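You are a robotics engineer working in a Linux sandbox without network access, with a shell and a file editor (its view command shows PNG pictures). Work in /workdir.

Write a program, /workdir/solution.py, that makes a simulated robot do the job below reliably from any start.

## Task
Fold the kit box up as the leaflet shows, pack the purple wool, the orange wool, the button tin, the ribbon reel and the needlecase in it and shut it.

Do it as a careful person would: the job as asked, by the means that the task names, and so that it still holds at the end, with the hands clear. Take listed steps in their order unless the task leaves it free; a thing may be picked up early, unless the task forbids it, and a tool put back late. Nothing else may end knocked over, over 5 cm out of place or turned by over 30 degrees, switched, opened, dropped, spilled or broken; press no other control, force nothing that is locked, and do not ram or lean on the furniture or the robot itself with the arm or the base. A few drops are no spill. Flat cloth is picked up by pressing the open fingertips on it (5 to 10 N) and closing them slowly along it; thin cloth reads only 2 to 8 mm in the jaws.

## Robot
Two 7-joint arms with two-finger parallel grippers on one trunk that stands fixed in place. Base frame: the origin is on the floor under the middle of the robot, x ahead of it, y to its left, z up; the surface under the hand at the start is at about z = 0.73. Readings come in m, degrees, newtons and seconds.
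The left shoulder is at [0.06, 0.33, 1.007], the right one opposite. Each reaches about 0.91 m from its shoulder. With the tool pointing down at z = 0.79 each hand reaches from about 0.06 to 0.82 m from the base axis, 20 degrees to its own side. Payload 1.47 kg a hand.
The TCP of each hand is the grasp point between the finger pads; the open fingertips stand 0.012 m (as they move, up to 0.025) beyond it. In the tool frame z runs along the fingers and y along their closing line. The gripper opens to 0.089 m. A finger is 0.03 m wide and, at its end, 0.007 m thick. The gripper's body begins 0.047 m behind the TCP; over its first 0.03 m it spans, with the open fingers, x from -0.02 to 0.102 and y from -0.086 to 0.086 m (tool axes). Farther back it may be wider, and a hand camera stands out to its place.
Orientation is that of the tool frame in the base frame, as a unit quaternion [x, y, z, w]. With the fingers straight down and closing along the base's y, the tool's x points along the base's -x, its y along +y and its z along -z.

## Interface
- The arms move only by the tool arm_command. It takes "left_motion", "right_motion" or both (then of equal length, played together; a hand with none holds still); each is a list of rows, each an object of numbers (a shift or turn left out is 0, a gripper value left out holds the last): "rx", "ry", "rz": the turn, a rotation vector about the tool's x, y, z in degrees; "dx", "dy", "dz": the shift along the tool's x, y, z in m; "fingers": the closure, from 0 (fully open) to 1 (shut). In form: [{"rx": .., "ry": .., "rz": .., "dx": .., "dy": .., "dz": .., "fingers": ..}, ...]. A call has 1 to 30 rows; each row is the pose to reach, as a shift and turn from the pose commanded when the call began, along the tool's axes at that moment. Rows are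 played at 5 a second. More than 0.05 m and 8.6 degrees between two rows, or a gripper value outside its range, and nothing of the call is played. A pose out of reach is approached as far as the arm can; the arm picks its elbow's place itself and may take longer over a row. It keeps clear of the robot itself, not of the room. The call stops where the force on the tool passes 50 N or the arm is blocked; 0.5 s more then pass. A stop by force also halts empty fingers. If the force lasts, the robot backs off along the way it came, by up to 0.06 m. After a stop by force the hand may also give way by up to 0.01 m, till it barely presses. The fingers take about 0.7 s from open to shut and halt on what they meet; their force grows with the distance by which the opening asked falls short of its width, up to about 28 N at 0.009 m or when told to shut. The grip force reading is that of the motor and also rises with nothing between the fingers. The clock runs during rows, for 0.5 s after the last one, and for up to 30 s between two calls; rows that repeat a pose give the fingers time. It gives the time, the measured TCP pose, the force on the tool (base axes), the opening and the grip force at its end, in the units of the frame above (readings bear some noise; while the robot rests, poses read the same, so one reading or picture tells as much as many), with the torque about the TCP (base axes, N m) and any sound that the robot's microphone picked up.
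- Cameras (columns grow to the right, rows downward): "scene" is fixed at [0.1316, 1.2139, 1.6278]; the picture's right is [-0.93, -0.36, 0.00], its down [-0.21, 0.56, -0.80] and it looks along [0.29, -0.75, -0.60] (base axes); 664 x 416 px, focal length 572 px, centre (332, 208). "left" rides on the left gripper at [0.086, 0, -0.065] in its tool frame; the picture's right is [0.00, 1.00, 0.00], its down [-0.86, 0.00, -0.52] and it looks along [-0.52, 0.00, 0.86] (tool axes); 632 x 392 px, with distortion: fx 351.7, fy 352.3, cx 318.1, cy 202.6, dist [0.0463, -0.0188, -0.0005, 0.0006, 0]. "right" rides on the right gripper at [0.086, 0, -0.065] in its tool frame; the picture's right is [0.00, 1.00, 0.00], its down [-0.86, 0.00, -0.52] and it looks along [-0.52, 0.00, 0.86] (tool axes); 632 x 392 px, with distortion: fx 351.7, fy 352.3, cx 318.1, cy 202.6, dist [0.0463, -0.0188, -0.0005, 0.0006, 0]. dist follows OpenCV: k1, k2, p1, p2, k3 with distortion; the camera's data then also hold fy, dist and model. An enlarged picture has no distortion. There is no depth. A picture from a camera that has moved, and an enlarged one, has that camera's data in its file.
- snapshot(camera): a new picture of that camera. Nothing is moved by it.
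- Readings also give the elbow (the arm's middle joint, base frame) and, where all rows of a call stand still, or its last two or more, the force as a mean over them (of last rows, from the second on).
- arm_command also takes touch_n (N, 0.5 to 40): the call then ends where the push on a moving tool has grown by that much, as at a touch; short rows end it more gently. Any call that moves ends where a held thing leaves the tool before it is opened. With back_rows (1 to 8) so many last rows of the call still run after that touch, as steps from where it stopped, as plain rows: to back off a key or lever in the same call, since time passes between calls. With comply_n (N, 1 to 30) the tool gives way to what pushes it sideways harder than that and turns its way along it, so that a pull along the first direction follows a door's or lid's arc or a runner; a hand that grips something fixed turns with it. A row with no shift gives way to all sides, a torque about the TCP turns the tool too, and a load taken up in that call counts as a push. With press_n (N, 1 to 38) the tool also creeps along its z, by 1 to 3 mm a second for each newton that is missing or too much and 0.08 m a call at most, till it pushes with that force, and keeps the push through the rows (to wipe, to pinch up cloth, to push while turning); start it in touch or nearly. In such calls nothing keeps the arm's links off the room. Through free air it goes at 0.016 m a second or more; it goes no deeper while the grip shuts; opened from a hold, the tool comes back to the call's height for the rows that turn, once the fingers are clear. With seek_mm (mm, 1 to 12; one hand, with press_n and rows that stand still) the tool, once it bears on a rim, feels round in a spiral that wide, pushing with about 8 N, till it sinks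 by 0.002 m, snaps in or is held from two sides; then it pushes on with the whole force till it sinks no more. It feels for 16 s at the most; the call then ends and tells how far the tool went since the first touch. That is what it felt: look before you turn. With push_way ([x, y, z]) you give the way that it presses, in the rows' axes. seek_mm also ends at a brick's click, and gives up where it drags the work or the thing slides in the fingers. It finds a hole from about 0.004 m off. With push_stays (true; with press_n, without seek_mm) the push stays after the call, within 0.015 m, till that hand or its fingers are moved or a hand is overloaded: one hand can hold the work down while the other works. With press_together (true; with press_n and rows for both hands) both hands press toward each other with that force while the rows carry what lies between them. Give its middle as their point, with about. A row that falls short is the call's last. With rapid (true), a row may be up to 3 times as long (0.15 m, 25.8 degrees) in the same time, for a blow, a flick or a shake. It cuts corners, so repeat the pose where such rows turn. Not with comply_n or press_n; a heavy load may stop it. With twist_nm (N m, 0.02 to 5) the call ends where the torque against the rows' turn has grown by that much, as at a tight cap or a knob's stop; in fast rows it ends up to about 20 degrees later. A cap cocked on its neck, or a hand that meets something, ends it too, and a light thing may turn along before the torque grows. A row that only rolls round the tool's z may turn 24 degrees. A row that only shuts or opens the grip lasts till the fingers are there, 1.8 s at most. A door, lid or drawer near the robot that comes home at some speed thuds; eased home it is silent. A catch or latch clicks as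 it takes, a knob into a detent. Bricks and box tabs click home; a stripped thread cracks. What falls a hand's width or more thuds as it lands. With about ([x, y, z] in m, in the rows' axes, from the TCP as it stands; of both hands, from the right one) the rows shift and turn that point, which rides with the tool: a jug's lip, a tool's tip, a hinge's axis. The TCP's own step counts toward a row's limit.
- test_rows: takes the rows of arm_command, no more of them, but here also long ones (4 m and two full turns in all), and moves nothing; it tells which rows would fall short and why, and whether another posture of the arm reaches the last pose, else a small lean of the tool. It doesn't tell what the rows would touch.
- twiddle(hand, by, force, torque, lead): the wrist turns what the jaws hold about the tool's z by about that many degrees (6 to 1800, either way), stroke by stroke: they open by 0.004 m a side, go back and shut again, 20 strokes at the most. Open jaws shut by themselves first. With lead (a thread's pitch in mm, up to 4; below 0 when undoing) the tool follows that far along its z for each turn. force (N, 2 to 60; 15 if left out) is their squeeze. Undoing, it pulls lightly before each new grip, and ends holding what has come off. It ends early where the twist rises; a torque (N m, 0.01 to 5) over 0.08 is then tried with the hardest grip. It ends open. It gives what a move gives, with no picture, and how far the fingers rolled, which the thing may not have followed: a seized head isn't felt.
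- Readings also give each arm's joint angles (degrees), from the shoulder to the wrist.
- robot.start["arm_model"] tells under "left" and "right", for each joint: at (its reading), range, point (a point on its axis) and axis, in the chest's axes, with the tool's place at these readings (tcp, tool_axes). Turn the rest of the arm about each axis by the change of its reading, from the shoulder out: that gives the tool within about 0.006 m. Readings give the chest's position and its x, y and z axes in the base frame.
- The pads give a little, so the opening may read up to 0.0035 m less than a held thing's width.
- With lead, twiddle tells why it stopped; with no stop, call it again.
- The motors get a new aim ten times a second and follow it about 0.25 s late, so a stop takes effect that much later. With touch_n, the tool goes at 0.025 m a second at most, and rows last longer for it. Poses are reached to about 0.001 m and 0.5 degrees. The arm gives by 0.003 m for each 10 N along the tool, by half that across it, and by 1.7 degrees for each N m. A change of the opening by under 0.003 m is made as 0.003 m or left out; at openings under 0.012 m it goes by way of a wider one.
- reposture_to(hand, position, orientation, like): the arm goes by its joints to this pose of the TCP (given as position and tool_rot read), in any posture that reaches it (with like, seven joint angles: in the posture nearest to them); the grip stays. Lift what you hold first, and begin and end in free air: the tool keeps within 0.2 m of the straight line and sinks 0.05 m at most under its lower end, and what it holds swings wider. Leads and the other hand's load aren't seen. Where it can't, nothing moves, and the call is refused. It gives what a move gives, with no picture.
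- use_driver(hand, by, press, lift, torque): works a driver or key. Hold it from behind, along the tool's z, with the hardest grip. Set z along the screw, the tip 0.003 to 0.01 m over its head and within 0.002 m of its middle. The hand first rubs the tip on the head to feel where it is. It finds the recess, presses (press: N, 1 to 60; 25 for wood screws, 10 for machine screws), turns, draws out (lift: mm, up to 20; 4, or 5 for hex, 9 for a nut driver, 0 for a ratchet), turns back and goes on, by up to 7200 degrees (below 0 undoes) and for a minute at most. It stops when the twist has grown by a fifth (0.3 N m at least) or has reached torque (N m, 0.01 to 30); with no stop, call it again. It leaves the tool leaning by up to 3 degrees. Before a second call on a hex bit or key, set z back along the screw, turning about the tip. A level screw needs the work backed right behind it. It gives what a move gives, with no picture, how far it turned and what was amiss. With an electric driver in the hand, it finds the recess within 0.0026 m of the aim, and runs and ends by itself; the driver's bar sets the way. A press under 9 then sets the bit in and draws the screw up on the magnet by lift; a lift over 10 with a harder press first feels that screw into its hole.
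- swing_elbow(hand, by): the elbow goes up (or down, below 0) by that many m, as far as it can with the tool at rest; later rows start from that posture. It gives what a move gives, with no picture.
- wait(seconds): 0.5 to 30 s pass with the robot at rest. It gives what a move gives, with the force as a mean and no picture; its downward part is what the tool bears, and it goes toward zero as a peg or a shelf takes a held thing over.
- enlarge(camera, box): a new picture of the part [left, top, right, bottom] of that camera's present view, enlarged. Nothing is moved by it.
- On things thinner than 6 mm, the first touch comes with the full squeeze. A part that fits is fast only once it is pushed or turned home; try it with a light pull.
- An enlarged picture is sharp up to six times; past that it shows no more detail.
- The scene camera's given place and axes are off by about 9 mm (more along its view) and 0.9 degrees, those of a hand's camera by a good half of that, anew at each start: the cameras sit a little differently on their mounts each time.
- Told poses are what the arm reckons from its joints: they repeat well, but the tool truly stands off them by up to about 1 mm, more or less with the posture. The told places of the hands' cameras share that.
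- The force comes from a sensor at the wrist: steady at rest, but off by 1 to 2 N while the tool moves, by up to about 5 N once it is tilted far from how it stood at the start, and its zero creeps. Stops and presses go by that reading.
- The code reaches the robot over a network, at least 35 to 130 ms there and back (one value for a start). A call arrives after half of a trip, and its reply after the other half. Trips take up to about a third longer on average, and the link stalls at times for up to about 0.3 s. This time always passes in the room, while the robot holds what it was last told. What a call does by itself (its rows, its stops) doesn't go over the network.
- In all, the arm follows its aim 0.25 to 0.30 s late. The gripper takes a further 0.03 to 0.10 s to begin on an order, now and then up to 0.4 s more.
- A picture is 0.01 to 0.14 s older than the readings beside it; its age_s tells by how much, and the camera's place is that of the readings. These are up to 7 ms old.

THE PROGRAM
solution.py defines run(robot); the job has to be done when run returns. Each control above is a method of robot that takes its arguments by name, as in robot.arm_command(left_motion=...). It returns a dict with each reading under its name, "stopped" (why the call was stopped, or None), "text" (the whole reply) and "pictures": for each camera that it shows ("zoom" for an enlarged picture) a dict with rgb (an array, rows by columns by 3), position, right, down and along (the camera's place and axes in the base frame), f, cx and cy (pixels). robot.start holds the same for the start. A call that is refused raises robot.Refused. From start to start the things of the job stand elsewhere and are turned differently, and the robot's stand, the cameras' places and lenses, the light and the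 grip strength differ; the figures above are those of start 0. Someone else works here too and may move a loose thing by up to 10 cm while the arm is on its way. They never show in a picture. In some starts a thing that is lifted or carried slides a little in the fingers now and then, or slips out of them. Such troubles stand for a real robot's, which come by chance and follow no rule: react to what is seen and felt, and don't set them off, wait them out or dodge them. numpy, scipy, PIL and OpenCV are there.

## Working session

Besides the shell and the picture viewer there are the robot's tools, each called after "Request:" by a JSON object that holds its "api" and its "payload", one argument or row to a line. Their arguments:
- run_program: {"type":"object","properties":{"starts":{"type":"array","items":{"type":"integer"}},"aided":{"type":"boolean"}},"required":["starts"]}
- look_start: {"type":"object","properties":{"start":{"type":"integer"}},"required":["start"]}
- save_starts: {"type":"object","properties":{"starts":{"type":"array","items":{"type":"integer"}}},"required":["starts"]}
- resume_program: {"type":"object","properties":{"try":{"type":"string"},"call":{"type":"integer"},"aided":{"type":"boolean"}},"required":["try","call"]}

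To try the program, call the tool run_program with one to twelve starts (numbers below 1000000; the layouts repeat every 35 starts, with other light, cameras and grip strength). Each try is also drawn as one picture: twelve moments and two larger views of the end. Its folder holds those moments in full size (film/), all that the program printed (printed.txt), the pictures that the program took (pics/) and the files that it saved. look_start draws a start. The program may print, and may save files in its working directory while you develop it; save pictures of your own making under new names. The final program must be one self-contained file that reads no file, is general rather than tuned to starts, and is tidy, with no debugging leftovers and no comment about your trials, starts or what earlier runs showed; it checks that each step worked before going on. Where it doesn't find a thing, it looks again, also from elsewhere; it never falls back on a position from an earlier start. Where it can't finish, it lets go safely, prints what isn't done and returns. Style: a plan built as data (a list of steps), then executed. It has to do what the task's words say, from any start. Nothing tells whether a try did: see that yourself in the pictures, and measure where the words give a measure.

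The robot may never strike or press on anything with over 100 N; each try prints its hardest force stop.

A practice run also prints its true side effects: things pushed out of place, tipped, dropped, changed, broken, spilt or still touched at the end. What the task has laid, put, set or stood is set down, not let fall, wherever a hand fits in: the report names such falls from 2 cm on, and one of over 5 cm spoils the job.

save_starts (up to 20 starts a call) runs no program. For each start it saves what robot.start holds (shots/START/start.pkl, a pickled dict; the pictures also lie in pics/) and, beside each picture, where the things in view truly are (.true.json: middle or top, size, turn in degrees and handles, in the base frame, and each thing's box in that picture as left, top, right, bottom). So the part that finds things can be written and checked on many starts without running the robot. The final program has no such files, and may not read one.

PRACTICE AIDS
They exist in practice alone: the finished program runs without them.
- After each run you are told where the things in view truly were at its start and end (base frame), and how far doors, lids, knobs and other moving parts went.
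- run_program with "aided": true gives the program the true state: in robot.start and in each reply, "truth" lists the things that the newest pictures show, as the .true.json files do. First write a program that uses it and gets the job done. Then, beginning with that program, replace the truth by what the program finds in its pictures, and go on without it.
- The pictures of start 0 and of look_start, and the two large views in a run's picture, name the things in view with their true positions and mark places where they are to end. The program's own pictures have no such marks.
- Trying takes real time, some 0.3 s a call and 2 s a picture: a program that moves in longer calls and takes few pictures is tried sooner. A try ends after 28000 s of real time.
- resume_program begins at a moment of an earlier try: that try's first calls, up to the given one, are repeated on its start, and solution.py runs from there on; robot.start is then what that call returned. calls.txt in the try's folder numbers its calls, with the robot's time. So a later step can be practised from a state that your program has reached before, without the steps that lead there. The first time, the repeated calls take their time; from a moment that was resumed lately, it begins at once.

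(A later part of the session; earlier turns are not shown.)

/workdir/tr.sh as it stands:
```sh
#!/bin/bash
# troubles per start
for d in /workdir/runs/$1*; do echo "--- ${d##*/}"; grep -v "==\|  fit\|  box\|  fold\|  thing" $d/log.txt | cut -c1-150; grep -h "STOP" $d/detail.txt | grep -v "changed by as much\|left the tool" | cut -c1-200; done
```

Request:
{"api": "run_program", "payload": {
  "starts": [10,11,13,15,16,18,19,20],
  "aided": true
}}

```text
start 10: the program ran to its end; ended at 557 s after 305 calls; force stops 1, the hardest at 50 N; side effects: none; picture: runs/073_start10/film.png
truly, at the start (base frame, m): kit box middle [0.537, 0.155, 0.731], turned 118.0 degrees; purple wool middle [0.639, -0.044, 0.739], turned 102.0 degrees; kit box inside top [0.536, 0.154, 0.733], turned 118.0 degrees; orange wool middle [0.731, -0.183, 0.739], turned -156.0 degrees; button tin middle [0.517, -0.191, 0.739], turned -148.0 degrees; ribbon reel middle [0.718, -0.042, 0.738], turned -95.0 degrees; needlecase middle [0.874, -0.13, 0.738], turned 12.0 degrees; kit box right back ear middle [0.391, 0.214, 0.731], turned to 0.0 degrees (shut 90.0, open 0.0); kit box back wall middle [0.448, 0.107, 0.731], turned to -0.0 degrees (shut 90.0, open 0.0); kit box right side middle [0.48, 0.262, 0.731], turned to 0.0 degrees (shut 90.0, open 0.0); kit box right lid wing middle [0.308, 0.158, 0.731], turned to 0.0 degrees (shut 90.0, open 0.0); kit box lid middle [0.363, 0.062, 0.731], turned to 0.0 degrees (shut 90.0, open 0.0); kit box right front ear middle [0.57, 0.31, 0.731], turned to -0.0 degrees (shut 90.0, open 0.0); kit box front wall middle [0.626, 0.203, 0.731], turned to -0.0 degrees (shut 90.0, open 0.0); kit box left back ear middle [0.505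, 0.001, 0.731], turned to 0.0 degrees (shut 90.0, open 0.0); kit box lid flap middle [0.282, 0.019, 0.731], turned to 0.0 degrees (shut 90.0, open 0.0)
truly, at the end (base frame, m): kit box middle [0.457, 0.165, 0.731], turned -2.0 degrees; purple wool middle [0.62, -0.112, 0.739], turned 90.0 degrees; kit box inside top [0.457, 0.166, 0.733], turned -2.0 degrees; orange wool middle [0.731, -0.183, 0.739], turned -156.0 degrees; button tin middle [0.517, -0.191, 0.739], turned -148.0 degrees; ribbon reel middle [0.642, -0.201, 0.738], turned -105.0 degrees; needlecase middle [0.874, -0.13, 0.738], turned 12.0 degrees; kit box inner wall middle [0.454, 0.076, 0.788], turned to 75.7 degrees (shut 90.0, open 0.0); kit box wall top middle [0.453, 0.056, 0.773], turned to 23.9 degrees (shut 90.0, open 0.0); kit box front wall middle [0.454, 0.073, 0.751], turned to 50.8 degrees (shut 90.0, open 0.0); kit box right front ear middle [0.521, 0.088, 0.756], turned to 87.7 degrees (shut 90.0, open 0.0); kit box left front ear middle [0.387, 0.093, 0.756], turned to 87.7 degrees (shut 90.0, open 0.0); kit box right side middle [0.553, 0.161, 0.756], turned to 90.5 degrees (shut 90.0, open 0.0); kit box left side middle [0.361, 0.168, 0.756], turned to 90.5 degrees (shut 90.0, open 0.0); kit box back wall middle [0.46, 0.266, 0.732], turned to 0.0 degrees (shut 90.0, open 0.0); kit box right back ear middle [0.574, 0.255, 0.756], turned to -41.4 degrees (shut 90.0, open 0.0)
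truly, parts that move: kit box right back ear turns from 90 (shut) to 0 (open) degrees: 0 at the start, -78.8 to 0.1 on the way, -41.4 at the end; kit box back wall turns from 90 (shut) to 0 (open) degrees: -0 at the start, -0.1 to 2.5 on the way, 0 at the end; kit box right side turns from 90 (shut) to 0 (open) degrees: 0 at the start, 0 to 161.4 on the way, 90.5 at the end; kit box right lid wing turns from 90 (shut) to 0 (open) degrees: 0 at the start, 0 to 0 on the way, -0 at the end; kit box lid turns from 90 (shut) to 0 (open) degrees: 0 at the start, -0.2 to 0 on the way, -0.2 at the end; kit box right front ear turns from 90 (shut) to 0 (open) degrees: -0 at the start, -78.8 to 152.5 on the way, 87.7 at the end; kit box front wall turns from 90 (shut) to 0 (open) degrees: -0 at the start, -0 to 91.1 on the way, 50.8 at the end; kit box left back ear turns from 90 (shut) to 0 (open) degrees: 0 at the start, -77.3 to 0.1 on the way, -39.3 at the end

start 11: the program ran to its end; ended at 834 s after 455 calls; force stops 0; side effects: none; picture: runs/073_start11/film.png
truly, at the start (base frame, m): kit box middle [0.6, 0.235, 0.731], turned 82.0 degrees; purple wool middle [0.628, -0.18, 0.739], turned 108.0 degrees; kit box inside top [0.598, 0.235, 0.733], turned 82.0 degrees; orange wool middle [0.758, -0.015, 0.739], turned -151.0 degrees; button tin middle [0.618, -0.071, 0.739], turned 140.0 degrees; ribbon reel middle [0.754, -0.154, 0.738], turned -156.0 degrees; needlecase middle [0.458, -0.048, 0.738], turned 34.0 degrees; kit box left lid wing middle [0.386, 0.152, 0.731], turned to 0.0 degrees (shut 90.0, open 0.0); kit box left back ear middle [0.483, 0.128, 0.731], turned to 0.0 degrees (shut 90.0, open 0.0); kit box lid middle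 [0.404, 0.261, 0.731], turned to 0.0 degrees (shut 90.0, open 0.0); kit box back wall middle [0.499, 0.248, 0.731], turned to -0.0 degrees (shut 90.0, open 0.0); kit box lid flap middle [0.313, 0.274, 0.731], turned to 0.0 degrees (shut 90.0, open 0.0); kit box left side middle [0.583, 0.114, 0.731], turned to 0.0 degrees (shut 90.0, open 0.0); kit box right lid wing middle [0.416, 0.371, 0.731], turned to 0.0 degrees (shut 90.0, open 0.0); kit box right back ear middle [0.516, 0.368, 0.731], turned to 0.0 degrees (shut 90.0, open 0.0); kit box right side middle [0.616, 0.355, 0.731], turned to 0.0 degrees (shut 90.0, open 0.0)
truly, at the end (base frame, m): kit box middle [0.472, 0.166, 0.731], turned -4.0 degrees; kit box inside top [0.472, 0.168, 0.733], turned -4.0 degrees; orange wool middle [0.478, 0.139, 0.742], turned 87.0 degrees; button tin middle [0.496, 0.207, 0.742], turned 21.0 degrees; kit box left back ear middle [0.408, 0.244, 0.756], turned to 89.4 degrees (shut 90.0, open 0.0); kit box back wall middle [0.477, 0.244, 0.756], turned to 87.4 degrees (shut 90.0, open 0.0); kit box left lid wing middle [0.381, 0.176, 0.762], turned to 91.2 degrees (shut 90.0, open 0.0); kit box lid middle [0.472, 0.174, 0.78], turned to 92.7 degrees (shut 90.0, open 0.0); kit box right back ear middle [0.545, 0.235, 0.756], turned to 89.4 degrees (shut 90.0, open 0.0); kit box left side middle [0.376, 0.173, 0.756], turned to 89.9 degrees (shut 90.0, open 0.0); kit box wall top middle [0.467, 0.093, 0.78], turned to 91.1 degrees (shut 90.0, open 0.0); kit box front wall middle [0.467, 0.09, 0.756], turned to 89.4 degrees (shut 90.0, open 0.0); kit box left front ear middle [0.4, 0.097, 0.756], turned to 89.6 degrees (shut 90.0, open 0.0); kit box inner wall middle [0.467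, 0.097, 0.756], turned to 88.1 degrees (shut 90.0, open 0.0); kit box lid flap middle [0.468, 0.101, 0.76], turned to 86.9 degrees (shut 90.0, open 0.0); kit box right lid wing middle [0.564, 0.165, 0.762], turned to 89.2 degrees (shut 90.0, open 0.0)
truly, parts that move: kit box left lid wing turns from 90 (shut) to 0 (open) degrees: 0 at the start, 0 to 172 on the way, 91.2 at the end; kit box left back ear turns from 90 (shut) to 0 (open) degrees: 0 at the start, -76.9 to 150.8 on the way, 89.4 at the end; kit box lid turns from 90 (shut) to 0 (open) degrees: 0 at the start, -4.6 to 92.7 on the way, 92.7 at the end; kit box back wall turns from 90 (shut) to 0 (open) degrees: -0 at the start, -0 to 90.5 on the way, 87.4 at the end; kit box lid flap turns from 90 (shut) to 0 (open) degrees: 0 at the start, -0.6 to 114.7 on the way, 86.9 at the end; kit box left side turns from 90 (shut) to 0 (open) degrees: 0 at the start, 0 to 160.5 on the way, 89.9 at the end; kit box right lid wing turns from 90 (shut) to 0 (open) degrees: 0 at the start, 0 to 172 on the way, 89.2 at the end; kit box right back ear turns from 90 (shut) to 0 (open) degrees: 0 at the start, -78.1 to 152.5 on the way, 89.4 at the end

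start 13: the program ran to its end; ended at 883 s after 462 calls; force stops 0; side effects: none; picture: runs/073_start13/film.png
truly, at the start (base frame, m): kit box middle [0.515, 0.256, 0.731], turned 13.0 degrees; purple wool middle [0.447, -0.051, 0.739], turned -153.0 degrees; kit box inside top [0.515, 0.258, 0.733], turned 13.0 degrees; orange wool middle [0.614, -0.122, 0.739], turned 27.0 degrees; button tin middle [0.731, -0.118, 0.739], turned 16.0 degrees; ribbon reel middle [0.564, 0.01, 0.738], turned 131.0 degrees; needlecase middle [0.811, -0.027, 0.738], turned -158.0 degrees; kit box inner wall middle [0.549, 0.103, 0.731], turned to -0.0 degrees (shut 90.0, open 0.0); kit box left front ear middle [0.42, 0.13, 0.731], turned to -0.0 degrees (shut 90.0, open 0.0); kit box left side middle [0.397, 0.23, 0.731], turned to 0.0 degrees (shut 90.0, open 0.0); kit box front wall middle [0.537, 0.157, 0.731], turned to -0.0 degrees (shut 90.0, open 0.0); kit box wall top middle [0.543, 0.13, 0.731], turned to -0.0 degrees (shut 90.0, open 0.0); kit box left back ear middle [0.375, 0.328, 0.731], turned to 0.0 degrees (shut 90.0, open 0.0); kit box back wall middle [0.493, 0.355, 0.731], turned to -0.0 degrees (shut 90.0, open 0.0); kit box right front ear middle [0.656, 0.182, 0.731], turned to -0.0 degrees (shut 90.0, open 0.0); kit box right side middle [0.634, 0.282, 0.731], turned to 0.0 degrees (shut 90.0, open 0.0)
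truly, at the end (base frame, m): kit box middle [0.478, 0.169, 0.731], turned -3.0 degrees; kit box inside top [0.478, 0.17, 0.733], turned -3.0 degrees; orange wool middle [0.485, 0.138, 0.742], turned -92.0 degrees; ribbon reel middle [0.438, 0.21, 0.741], turned 4.0 degrees; needlecase middle [0.533, 0.147, 0.741], turned 87.0 degrees; kit box left back ear middle [0.412, 0.245, 0.756], turned to 89.4 degrees (shut 90.0, open 0.0); kit box back wall middle [0.482, 0.246, 0.756], turned to 87.4 degrees (shut 90.0, open 0.0); kit box left lid wing middle [0.386, 0.177, 0.761], turned to 89.8 degrees (shut 90.0, open 0.0); kit box lid middle [0.478, 0.176, 0.78], turned to 92.9 degrees (shut 90.0, open 0.0); kit box left side middle [0.381, 0.173, 0.756], turned to 89.9 degrees (shut 90.0, open 0.0); kit box right back ear middle [0.55, 0.239, 0.756], turned to 89.4 degrees (shut 90.0, open 0.0); kit box wall top middle [0.474, 0.095, 0.781], turned to 88.8 degrees (shut 90.0, open 0.0); kit box front wall middle [0.474, 0.092, 0.756], turned to 89.4 degrees (shut 90.0, open 0.0); kit box left front ear middle [0.407, 0.098, 0.756], turned to 89.6 degrees (shut 90.0, open 0.0); kit box inner wall middle [0.474, 0.099, 0.757], turned to 90.4 degrees (shut 90.0, open 0.0); kit box lid flap middle [0.475, 0.103, 0.759], turned to 86.7 degrees (shut 90.0, open 0.0)
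truly, parts that move: kit box inner wall turns from 90 (shut) to 0 (open) degrees: -0 at the start, -0 to 108.9 on the way, 90.4 at the end; kit box left front ear turns from 90 (shut) to 0 (open) degrees: -0 at the start, -77.3 to 154.5 on the way, 89.6 at the end; kit box left side turns from 90 (shut) to 0 (open) degrees: 0 at the start, 0 to 160.6 on the way, 89.9 at the end; kit box front wall turns from 90 (shut) to 0 (open) degrees: -0 at the start, -0 to 90.6 on the way, 89.4 at the end; kit box wall top turns from 90 (shut) to 0 (open) degrees: -0 at the start, -0 to 98.3 on the way, 88.8 at the end; kit box left back ear turns from 90 (shut) to 0 (open) degrees: 0 at the start, -77.2 to 151.3 on the way, 89.4 at the end; kit box back wall turns from 90 (shut) to 0 (open) degrees: -0 at the start, -0.1 to 90.5 on the way, 87.4 at the end; kit box right front ear turns from 90 (shut) to 0 (open) degrees: -0 at the start, -78.9 to 153.7 on the way, 89.6 at the end

start 15: the program ran to its end; ended at 820 s after 439 calls; force stops 0; side effects: none; picture: runs/073_start15/film.png
truly, at the start (base frame, m): kit box middle [0.485, 0.183, 0.731], turned -42.0 degrees; purple wool middle [0.599, -0.045, 0.739], turned 83.0 degrees; kit box inside top [0.486, 0.184, 0.733], turned -42.0 degrees; orange wool middle [0.69, -0.113, 0.739], turned -137.0 degrees; button tin middle [0.539, -0.178, 0.739], turned 55.0 degrees; ribbon reel middle [0.796, -0.06, 0.738], turned -48.0 degrees; needlecase middle [0.433, -0.138, 0.738], turned 44.0 degrees; kit box back wall middle [0.553, 0.257, 0.731], turned to -0.0 degrees (shut 90.0, open 0.0); kit box left side middle [0.395, 0.265, 0.731], turned to 0.0 degrees (shut 90.0, open 0.0); kit box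 front wall middle [0.416, 0.108, 0.731], turned to -0.0 degrees (shut 90.0, open 0.0); kit box right side middle [0.574, 0.101, 0.731], turned to 0.0 degrees (shut 90.0, open 0.0); kit box left back ear middle [0.464, 0.339, 0.731], turned to 0.0 degrees (shut 90.0, open 0.0); kit box right back ear middle [0.642, 0.175, 0.731], turned to 0.0 degrees (shut 90.0, open 0.0); kit box wall top middle [0.397, 0.088, 0.731], turned to -0.0 degrees (shut 90.0, open 0.0); kit box left front ear middle [0.326, 0.189, 0.731], turned to -0.0 degrees (shut 90.0, open 0.0); kit box right front ear middle [0.505, 0.026, 0.731], turned to -0.0 degrees (shut 90.0, open 0.0)
truly, at the end (base frame, m): kit box middle [0.472, 0.161, 0.731], turned -6.0 degrees; purple wool middle [0.421, 0.138, 0.742], turned -96.0 degrees; kit box inside top [0.473, 0.163, 0.733], turned -6.0 degrees; orange wool middle [0.478, 0.132, 0.742], turned 84.0 degrees; ribbon reel middle [0.433, 0.203, 0.741], turned -164.0 degrees; kit box left back ear middle [0.412, 0.242, 0.756], turned to 89.4 degrees (shut 90.0, open 0.0); kit box back wall middle [0.481, 0.238, 0.756], turned to 87.4 degrees (shut 90.0, open 0.0); kit box left lid wing middle [0.381, 0.175, 0.761], turned to 89.0 degrees (shut 90.0, open 0.0); kit box lid middle [0.473, 0.168, 0.78], turned to 92.8 degrees (shut 90.0, open 0.0); kit box left side middle [0.377, 0.172, 0.756], turned to 89.9 degrees (shut 90.0, open 0.0); kit box right back ear middle [0.549, 0.226, 0.756], turned to 89.4 degrees (shut 90.0, open 0.0); kit box wall top middle [0.464, 0.088, 0.781], turned to 87.4 degrees (shut 90.0, open 0.0); kit box front wall middle [0.464, 0.084, 0.756], turned to 89.4 degrees (shut 90.0, open 0.0); kit box inner wall middle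 [0.465, 0.092, 0.757], turned to 91.7 degrees (shut 90.0, open 0.0); kit box left front ear middle [0.397, 0.095, 0.756], turned to 89.6 degrees (shut 90.0, open 0.0); kit box lid flap middle [0.465, 0.096, 0.76], turned to 86.8 degrees (shut 90.0, open 0.0)
truly, parts that move: kit box back wall turns from 90 (shut) to 0 (open) degrees: -0 at the start, -0 to 90.5 on the way, 87.4 at the end; kit box left side turns from 90 (shut) to 0 (open) degrees: 0 at the start, 0 to 160.7 on the way, 89.9 at the end; kit box front wall turns from 90 (shut) to 0 (open) degrees: -0 at the start, -0 to 90.6 on the way, 89.4 at the end; kit box right side turns from 90 (shut) to 0 (open) degrees: 0 at the start, 0 to 161.2 on the way, 89.9 at the end; kit box left back ear turns from 90 (shut) to 0 (open) degrees: 0 at the start, -77.7 to 151.7 on the way, 89.4 at the end; kit box right back ear turns from 90 (shut) to 0 (open) degrees: 0 at the start, -78.9 to 153.1 on the way, 89.4 at the end; kit box wall top turns from 90 (shut) to 0 (open) degrees: -0 at the start, -0 to 98 on the way, 87.4 at the end; kit box left front ear turns from 90 (shut) to 0 (open) degrees: -0 at the start, -77.7 to 151.6 on the way, 89.6 at the end

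start 16: the program ran to its end; ended at 973 s after 528 calls; force stops 0; side effects: none; picture: runs/073_start16/film.png
truly, at the start (base frame, m): kit box middle [0.57, 0.187, 0.731], turned 30.0 degrees; purple wool middle [0.53, -0.093, 0.739], turned 173.0 degrees; kit box inside top [0.569, 0.189, 0.733], turned 30.0 degrees; orange wool middle [0.803, -0.264, 0.739], turned 130.0 degrees; button tin middle [0.715, -0.093, 0.739], turned -111.0 degrees; ribbon reel middle [0.611, -0.195, 0.738], turned -128.0 degrees; needlecase middle [0.869, -0.177, 0.738], turned 90.0 degrees; kit box left back ear middle [0.415, 0.214, 0.731], turned to 0.0 degrees (shut 90.0, open 0.0); kit box left side middle [0.465, 0.127, 0.731], turned to 0.0 degrees (shut 90.0, open 0.0); kit box back wall middle [0.52, 0.275, 0.731], turned to -0.0 degrees (shut 90.0, open 0.0); kit box left lid wing middle [0.374, 0.306, 0.731], turned to 0.0 degrees (shut 90.0, open 0.0); kit box lid middle [0.472, 0.358, 0.731], turned to 0.0 degrees (shut 90.0, open 0.0); kit box left front ear middle [0.516, 0.038, 0.731], turned to -0.0 degrees (shut 90.0, open 0.0); kit box front wall middle [0.621, 0.1, 0.731], turned to -0.0 degrees (shut 90.0, open 0.0); kit box right back ear middle [0.625, 0.335, 0.731], turned to 0.0 degrees (shut 90.0, open 0.0); kit box wall top middle [0.635, 0.075, 0.731], turned to -0.0 degrees (shut 90.0, open 0.0)
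truly, at the end (base frame, m): kit box middle [0.467, 0.167, 0.731], turned -2.0 degrees; purple wool middle [0.419, 0.141, 0.742], turned 88.0 degrees; kit box inside top [0.467, 0.169, 0.733], turned -2.0 degrees; needlecase middle [0.522, 0.146, 0.741], turned 88.0 degrees; kit box left back ear middle [0.401, 0.244, 0.756], turned to 89.4 degrees (shut 90.0, open 0.0); kit box back wall middle [0.47, 0.245, 0.756], turned to 87.4 degrees (shut 90.0, open 0.0); kit box lid middle [0.467, 0.175, 0.781], turned to 92.3 degrees (shut 90.0, open 0.0); kit box left lid wing middle [0.375, 0.175, 0.762], turned to 89.4 degrees (shut 90.0, open 0.0); kit box right back ear middle [0.539, 0.238, 0.756], turned to 89.4 degrees (shut 90.0, open 0.0); kit box left side middle [0.371, 0.172, 0.756], turned to 89.9 degrees (shut 90.0, open 0.0); kit box wall top middle [0.464, 0.094, 0.781], turned to 89.4 degrees (shut 90.0, open 0.0); kit box front wall middle [0.464, 0.091, 0.756], turned to 89.4 degrees (shut 90.0, open 0.0); kit box inner wall middle [0.464, 0.098, 0.756], turned to 89.8 degrees (shut 90.0, open 0.0); kit box lid flap middle [0.464, 0.102, 0.761], turned to 87.2 degrees (shut 90.0, open 0.0); kit box right lid wing middle [0.56, 0.168, 0.762], turned to 89.2 degrees (shut 90.0, open 0.0); heddle block middle [0.5, 0.69, 0.75], turned -90.0 degrees
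truly, parts that move: kit box left back ear turns from 90 (shut) to 0 (open) degrees: 0 at the start, -77.1 to 150.1 on the way, 89.4 at the end; kit box left side turns from 90 (shut) to 0 (open) degrees: 0 at the start, 0 to 160.6 on the way, 89.9 at the end; kit box back wall turns from 90 (shut) to 0 (open) degrees: -0 at the start, -0 to 90.5 on the way, 87.4 at the end; kit box left lid wing turns from 90 (shut) to 0 (open) degrees: 0 at the start, 0 to 172 on the way, 89.4 at the end; kit box lid turns from 90 (shut) to 0 (open) degrees: 0 at the start, -2.8 to 92.3 on the way, 92.3 at the end; kit box left front ear turns from 90 (shut) to 0 (open) degrees: -0 at the start, -77.1 to 152.7 on the way, 89.6 at the end; kit box front wall turns from 90 (shut) to 0 (open) degrees: -0 at the start, -0.1 to 90.6 on the way, 89.4 at the end; kit box right back ear turns from 90 (shut) to 0 (open) degrees: 0 at the start, -78.8 to 150.5 on the way, 89.4 at the end

start 18: the program ran to its end; ended at 843 s after 443 calls; force stops 0; side effects: none; picture: runs/073_start18/film.png
truly, at the start (base frame, m): kit box middle [0.557, 0.284, 0.731], turned 57.0 degrees; purple wool middle [0.479, 0.051, 0.739], turned -44.0 degrees; kit box inside top [0.556, 0.285, 0.733], turned 57.0 degrees; orange wool middle [0.566, 0.005, 0.739], turned 13.0 degrees; button tin middle [0.661, -0.07, 0.739], turned 158.0 degrees; ribbon reel middle [0.751, -0.004, 0.738], turned 85.0 degrees; needlecase middle [0.605, -0.153, 0.738], turned -25.0 degrees; kit box back wall middle [0.472, 0.339, 0.731], turned to -0.0 degrees (shut 90.0, open 0.0); kit box lid middle [0.392, 0.392, 0.731], turned to 0.0 degrees (shut 90.0, open 0.0); kit box left back ear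 middle [0.407, 0.238, 0.731], turned to 0.0 degrees (shut 90.0, open 0.0); kit box right back ear middle [0.539, 0.44, 0.731], turned to 0.0 degrees (shut 90.0, open 0.0); kit box left side middle [0.491, 0.182, 0.731], turned to 0.0 degrees (shut 90.0, open 0.0); kit box left lid wing middle [0.329, 0.301, 0.731], turned to 0.0 degrees (shut 90.0, open 0.0); kit box right side middle [0.623, 0.386, 0.731], turned to 0.0 degrees (shut 90.0, open 0.0); kit box right lid wing middle [0.45, 0.486, 0.731], turned to 0.0 degrees (shut 90.0, open 0.0); kit box front wall middle [0.642, 0.229, 0.731], turned to -0.0 degrees (shut 90.0, open 0.0)
truly, at the end (base frame, m): kit box middle [0.482, 0.168, 0.731], turned -2.0 degrees; kit box inside top [0.482, 0.17, 0.733], turned -2.0 degrees; orange wool middle [0.49, 0.141, 0.742], turned -92.0 degrees; button tin middle [0.508, 0.209, 0.742], turned 43.0 degrees; kit box left back ear middle [0.416, 0.244, 0.756], turned to 89.4 degrees (shut 90.0, open 0.0); kit box back wall middle [0.485, 0.246, 0.756], turned to 87.4 degrees (shut 90.0, open 0.0); kit box left lid wing middle [0.39, 0.176, 0.761], turned to 89.6 degrees (shut 90.0, open 0.0); kit box lid middle [0.482, 0.175, 0.78], turned to 93.0 degrees (shut 90.0, open 0.0); kit box left side middle [0.386, 0.172, 0.756], turned to 90.2 degrees (shut 90.0, open 0.0); kit box right back ear middle [0.554, 0.239, 0.756], turned to 89.4 degrees (shut 90.0, open 0.0); kit box wall top middle [0.48, 0.095, 0.781], turned to 90.3 degrees (shut 90.0, open 0.0); kit box left front ear middle [0.413, 0.097, 0.756], turned to 89.6 degrees (shut 90.0, open 0.0); kit box front wall middle [0.48, 0.092, 0.756], turned to 89.4 degrees (shut 90.0, open 0.0); kit box inner wall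 middle [0.48, 0.099, 0.756], turned to 88.9 degrees (shut 90.0, open 0.0); kit box lid flap middle [0.48, 0.103, 0.759], turned to 86.7 degrees (shut 90.0, open 0.0); kit box right lid wing middle [0.574, 0.169, 0.761], turned to 89.4 degrees (shut 90.0, open 0.0)
truly, parts that move: kit box back wall turns from 90 (shut) to 0 (open) degrees: -0 at the start, -0 to 90.5 on the way, 87.4 at the end; kit box lid turns from 90 (shut) to 0 (open) degrees: 0 at the start, -2.8 to 93 on the way, 93 at the end; kit box left back ear turns from 90 (shut) to 0 (open) degrees: 0 at the start, -77.3 to 151.8 on the way, 89.4 at the end; kit box right back ear turns from 90 (shut) to 0 (open) degrees: 0 at the start, -78.9 to 150.5 on the way, 89.4 at the end; kit box left side turns from 90 (shut) to 0 (open) degrees: 0 at the start, 0 to 160.7 on the way, 90.2 at the end; kit box left lid wing turns from 90 (shut) to 0 (open) degrees: 0 at the start, 0 to 172 on the way, 89.6 at the end; kit box right side turns from 90 (shut) to 0 (open) degrees: 0 at the start, 0 to 161.4 on the way, 89.9 at the end; kit box right lid wing turns from 90 (shut) to 0 (open) degrees: 0 at the start, 0 to 172 on the way, 89.4 at the end

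start 19: the program ran to its end; ended at 849 s after 463 calls; force stops 0; side effects: none; picture: runs/073_start19/film.png
truly, at the start (base frame, m): kit box middle [0.526, 0.259, 0.731], turned 8.0 degrees; purple wool middle [0.467, -0.004, 0.739], turned 75.0 degrees; kit box inside top [0.526, 0.26, 0.733], turned 8.0 degrees; orange wool middle [0.84, 0.013, 0.739], turned 111.0 degrees; button tin middle [0.598, -0.074, 0.739], turned -17.0 degrees; ribbon reel middle [0.805, -0.08, 0.738], turned -172.0 degrees; needlecase middle [0.491, -0.108, 0.738], turned 74.0 degrees; kit box back wall middle [0.512, 0.359, 0.731], turned to -0.0 degrees (shut 90.0, open 0.0); kit box right back ear middle [0.632, 0.375, 0.731], turned to 0.0 degrees (shut 90.0, open 0.0); kit box right side middle [0.646, 0.275, 0.731], turned to 0.0 degrees (shut 90.0, open 0.0); kit box lid middle [0.499, 0.454, 0.731], turned to 0.0 degrees (shut 90.0, open 0.0); kit box left back ear middle [0.393, 0.342, 0.731], turned to 0.0 degrees (shut 90.0, open 0.0); kit box left side middle [0.406, 0.242, 0.731], turned to 0.0 degrees (shut 90.0, open 0.0); kit box front wall middle [0.54, 0.158, 0.731], turned to -0.0 degrees (shut 90.0, open 0.0); kit box right lid wing middle [0.608, 0.472, 0.731], turned to 0.0 degrees (shut 90.0, open 0.0); kit box right front ear middle [0.66, 0.174, 0.731], turned to -0.0 degrees (shut 90.0, open 0.0)
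truly, at the end (base frame, m): kit box middle [0.479, 0.164, 0.731], turned -3.0 degrees; kit box inside top [0.479, 0.166, 0.733], turned -3.0 degrees; orange wool middle [0.486, 0.136, 0.742], turned 87.0 degrees; button tin middle [0.504, 0.2, 0.742], turned -138.0 degrees; ribbon reel middle [0.438, 0.202, 0.741], turned 76.0 degrees; needlecase middle [0.534, 0.14, 0.741], turned -93.0 degrees; kit box left back ear middle [0.414, 0.241, 0.756], turned to 89.4 degrees (shut 90.0, open 0.0); kit box back wall middle [0.483, 0.242, 0.756], turned to 87.5 degrees (shut 90.0, open 0.0); kit box left lid wing middle [0.387, 0.173, 0.761], turned to 89.4 degrees (shut 90.0, open 0.0); kit box lid middle [0.479, 0.172, 0.78], turned to 93.3 degrees (shut 90.0, open 0.0); kit box left side middle [0.382, 0.169, 0.756], turned to 90.0 degrees (shut 90.0, open 0.0); kit box right back ear middle [0.551, 0.234, 0.756], turned to 89.4 degrees (shut 90.0, open 0.0); kit box wall top middle [0.475, 0.091, 0.781], turned to 88.7 degrees (shut 90.0, open 0.0); kit box front wall middle [0.475, 0.088, 0.756], turned to 89.4 degrees (shut 90.0, open 0.0); kit box left front ear middle [0.408, 0.095, 0.756], turned to 89.6 degrees (shut 90.0, open 0.0); kit box inner wall middle [0.475, 0.095, 0.757], turned to 90.5 degrees (shut 90.0, open 0.0)
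truly, parts that move: kit box back wall turns from 90 (shut) to 0 (open) degrees: -0 at the start, -0 to 90.5 on the way, 87.5 at the end; kit box right back ear turns from 90 (shut) to 0 (open) degrees: 0 at the start, -78 to 153.9 on the way, 89.4 at the end; kit box right side turns from 90 (shut) to 0 (open) degrees: 0 at the start, 0 to 160.9 on the way, 90.1 at the end; kit box lid turns from 90 (shut) to 0 (open) degrees: 0 at the start, -2.8 to 93.3 on the way, 93.3 at the end; kit box left back ear turns from 90 (shut) to 0 (open) degrees: 0 at the start, -77 to 150.2 on the way, 89.4 at the end; kit box left side turns from 90 (shut) to 0 (open) degrees: 0 at the start, 0 to 160.5 on the way, 90 at the end; kit box front wall turns from 90 (shut) to 0 (open) degrees: -0 at the start, -0 to 90.6 on the way, 89.4 at the end; kit box right lid wing turns from 90 (shut) to 0 (open) degrees: 0 at the start, 0 to 172 on the way, 89.2 at the end

start 20: the program ran to its end; ended at 821 s after 440 calls; force stops 0; side effects: none; picture: runs/073_start20/film.png
truly, at the start (base frame, m): kit box middle [0.628, 0.161, 0.731], turned 56.0 degrees; purple wool middle [0.451, -0.138, 0.739], turned -108.0 degrees; kit box inside top [0.626, 0.162, 0.733], turned 56.0 degrees; orange wool middle [0.589, -0.12, 0.739], turned 56.0 degrees; button tin middle [0.703, -0.13, 0.739], turned -83.0 degrees; ribbon reel middle [0.821, -0.106, 0.738], turned 2.0 degrees; needlecase middle [0.722, -0.263, 0.738], turned -174.0 degrees; kit box left back ear middle [0.477, 0.117, 0.731], turned to 0.0 degrees (shut 90.0, open 0.0); kit box left lid wing middle [0.4, 0.181, 0.731], turned to 0.0 degrees (shut 90.0, open 0.0); kit box left side middle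 [0.56, 0.06, 0.731], turned to 0.0 degrees (shut 90.0, open 0.0); kit box back wall middle [0.544, 0.217, 0.731], turned to -0.0 degrees (shut 90.0, open 0.0); kit box lid middle [0.464, 0.271, 0.731], turned to 0.0 degrees (shut 90.0, open 0.0); kit box lid flap middle [0.388, 0.322, 0.731], turned to 0.0 degrees (shut 90.0, open 0.0); kit box left front ear middle [0.645, 0.003, 0.731], turned to -0.0 degrees (shut 90.0, open 0.0); kit box right back ear middle [0.611, 0.317, 0.731], turned to 0.0 degrees (shut 90.0, open 0.0); kit box right lid wing middle [0.523, 0.364, 0.731], turned to 0.0 degrees (shut 90.0, open 0.0)
truly, at the end (base frame, m): kit box middle [0.465, 0.159, 0.731], turned -1.0 degrees; kit box inside top [0.465, 0.161, 0.733], turned -1.0 degrees; orange wool middle [0.476, 0.131, 0.742], turned -90.0 degrees; ribbon reel middle [0.425, 0.198, 0.741], turned -100.0 degrees; kit box left back ear middle [0.398, 0.234, 0.756], turned to 89.4 degrees (shut 90.0, open 0.0); kit box back wall middle [0.467, 0.237, 0.756], turned to 87.4 degrees (shut 90.0, open 0.0); kit box right back ear middle [0.536, 0.231, 0.756], turned to 89.4 degrees (shut 90.0, open 0.0); kit box lid middle [0.465, 0.166, 0.781], turned to 92.1 degrees (shut 90.0, open 0.0); kit box left lid wing middle [0.373, 0.165, 0.762], turned to 89.8 degrees (shut 90.0, open 0.0); kit box left side middle [0.368, 0.161, 0.756], turned to 89.9 degrees (shut 90.0, open 0.0); kit box wall top middle [0.463, 0.085, 0.781], turned to 89.6 degrees (shut 90.0, open 0.0); kit box front wall middle [0.463, 0.082, 0.756], turned to 89.4 degrees (shut 90.0, open 0.0); kit box left front ear middle [0.396, 0.087, 0.756], turned to 89.6 degrees (shut 90.0, open 0.0); kit box inner wall middle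 [0.463, 0.089, 0.756], turned to 89.6 degrees (shut 90.0, open 0.0); kit box lid flap middle [0.464, 0.094, 0.762], turned to 87.5 degrees (shut 90.0, open 0.0); kit box right front ear middle [0.531, 0.084, 0.756], turned to 89.6 degrees (shut 90.0, open 0.0)
truly, parts that move: kit box left back ear turns from 90 (shut) to 0 (open) degrees: 0 at the start, -77.4 to 150.8 on the way, 89.4 at the end; kit box left lid wing turns from 90 (shut) to 0 (open) degrees: 0 at the start, 0 to 172 on the way, 89.8 at the end; kit box left side turns from 90 (shut) to 0 (open) degrees: 0 at the start, 0 to 160.6 on the way, 89.9 at the end; kit box back wall turns from 90 (shut) to 0 (open) degrees: -0 at the start, -0 to 90.5 on the way, 87.4 at the end; kit box lid turns from 90 (shut) to 0 (open) degrees: 0 at the start, -2.5 to 92.1 on the way, 92.1 at the end; kit box lid flap turns from 90 (shut) to 0 (open) degrees: 0 at the start, -0.8 to 115.6 on the way, 87.5 at the end; kit box left front ear turns from 90 (shut) to 0 (open) degrees: -0 at the start, -77.5 to 151.7 on the way, 89.6 at the end; kit box right back ear turns from 90 (shut) to 0 (open) degrees: 0 at the start, -78.9 to 151.4 on the way, 89.4 at the end
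```

```bash
cd /workdir && ./tr.sh 073 | grep -v "\] end"
```

```text
--- 073_start10
[44 #27] make room for folding: the purple wool is not in the grip
[379 #201] roll the front wall over and lock it: the tabs have not clicked home
[429 #230] roll the front wall over and lock it: stopped in row 4 (left hand): the force on the tool passed its limit at 50 N (the readings are from a
[489 #266] roll the front wall over and lock it: the tabs have not clicked home
[548 #298] roll the front wall over and lock it: the tabs have not clicked home
[557 #304] Not done: roll the front wall over and lock it; turn in the right back ear; turn in the left back ear; raise the back wall; lay the lid bac
#230 428.9 lock_front:1088 L(1 -0 2) w24.8 inn=91 top=27 fro=47 e+-=88 e--=88 KIT[463 162 1 y-2 t0] STOP row 4 (left hand): the force on the tool passed its limit at 50 
--- 073_start11
[40 #26] make room for folding: the fingers met something beside the needlecase
[834 #455] The box is folded, packed and shut.
--- 073_start13
[883 #462] The box is folded, packed and shut.
--- 073_start15
[820 #439] The box is folded, packed and shut.
--- 073_start16
[268 #142] raise the front wall: the crease stands at -12 degrees
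[322 #174] raise the front wall: the crease stands at -15 degrees
[377 #206] raise the front wall: the crease stands at -15 degrees
[973 #528] The box is folded, packed and shut.
--- 073_start18
[843 #443] The box is folded, packed and shut.
--- 073_start19
[849 #463] The box is folded, packed and shut.
--- 073_start20
[661 #349] pack the ribbon reel: the fingers met something beside the ribbon reel
[821 #440] The box is folded, packed and shut.
```

```bash
cd /workdir && ls && wc -l src/* && cat lf.sh tr.sh && ls runs | tail -20
```

```text
__pycache__
build.py
dev.py
e1.py
e2.py
e3.py
ed.py
geo.py
last.sh
lay.py
lf.sh
lg.sh
lib0.py
lib1.py
lib2.py
mk.sh
mock.py
mock2.py
mont.py
nf.py
pics
rect.py
runs
scan.py
shots
solution.py
src
src_060
src_067
src_070
start0
tr.sh
vt.py
vt2.py
vt3.py
x.py
  141 src/1_model.py
  222 src/2_vision.py
  171 src/3_arms.py
  425 src/4_job.py
  348 src/5_fold.py
 1307 total
#!/bin/bash
for d in /workdir/runs/$1*; do echo "-- ${d##*/}"; grep -v ">>" $d/detail.txt | grep "lift_edge" | grep -v "travel" | sed 's/.*changed by as much.*/\n/; s/lift_edge:[0-9]*<//; s/press:[0-9]*<lift_edge:[0-9]*/P/; s/STOP row \([0-9]*\).*/S\1/; s/ [A-Z][A-Z][A-Z]\[[^]]*\]//g; s/ e[+-][+-]=[-0-9]*//g; s/:[0-9]* / /; s/[LR]([-0-9 ]* [23][0-9])//; s/ w[0-9][0-9.]*//' | cut -d' ' -f3- | sed 's/fold_//; s/raise_//; s/crease_//' | awk '{ if ($0=="") printf "\n"; else printf "%s|", $0 }' | sed 's/  */ /g' | grep -v "^$"; echo; done
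#!/bin/bash
# troubles per start
for d in /workdir/runs/$1*; do echo "--- ${d##*/}"; grep -v "==\|  fit\|  box\|  fold\|  thing" $d/log.txt | cut -c1-150; grep -h "STOP" $d/detail.txt | grep -v "changed by as much\|left the tool" | cut -c1-200; done
068_start26
069_start26
070_start0
070_start1
070_start2
070_start23
070_start4
070_start5
070_start7
070_start9
071_start23
072_start23
073_start10
073_start11
073_start13
073_start15
073_start16
073_start18
073_start19
073_start20
```

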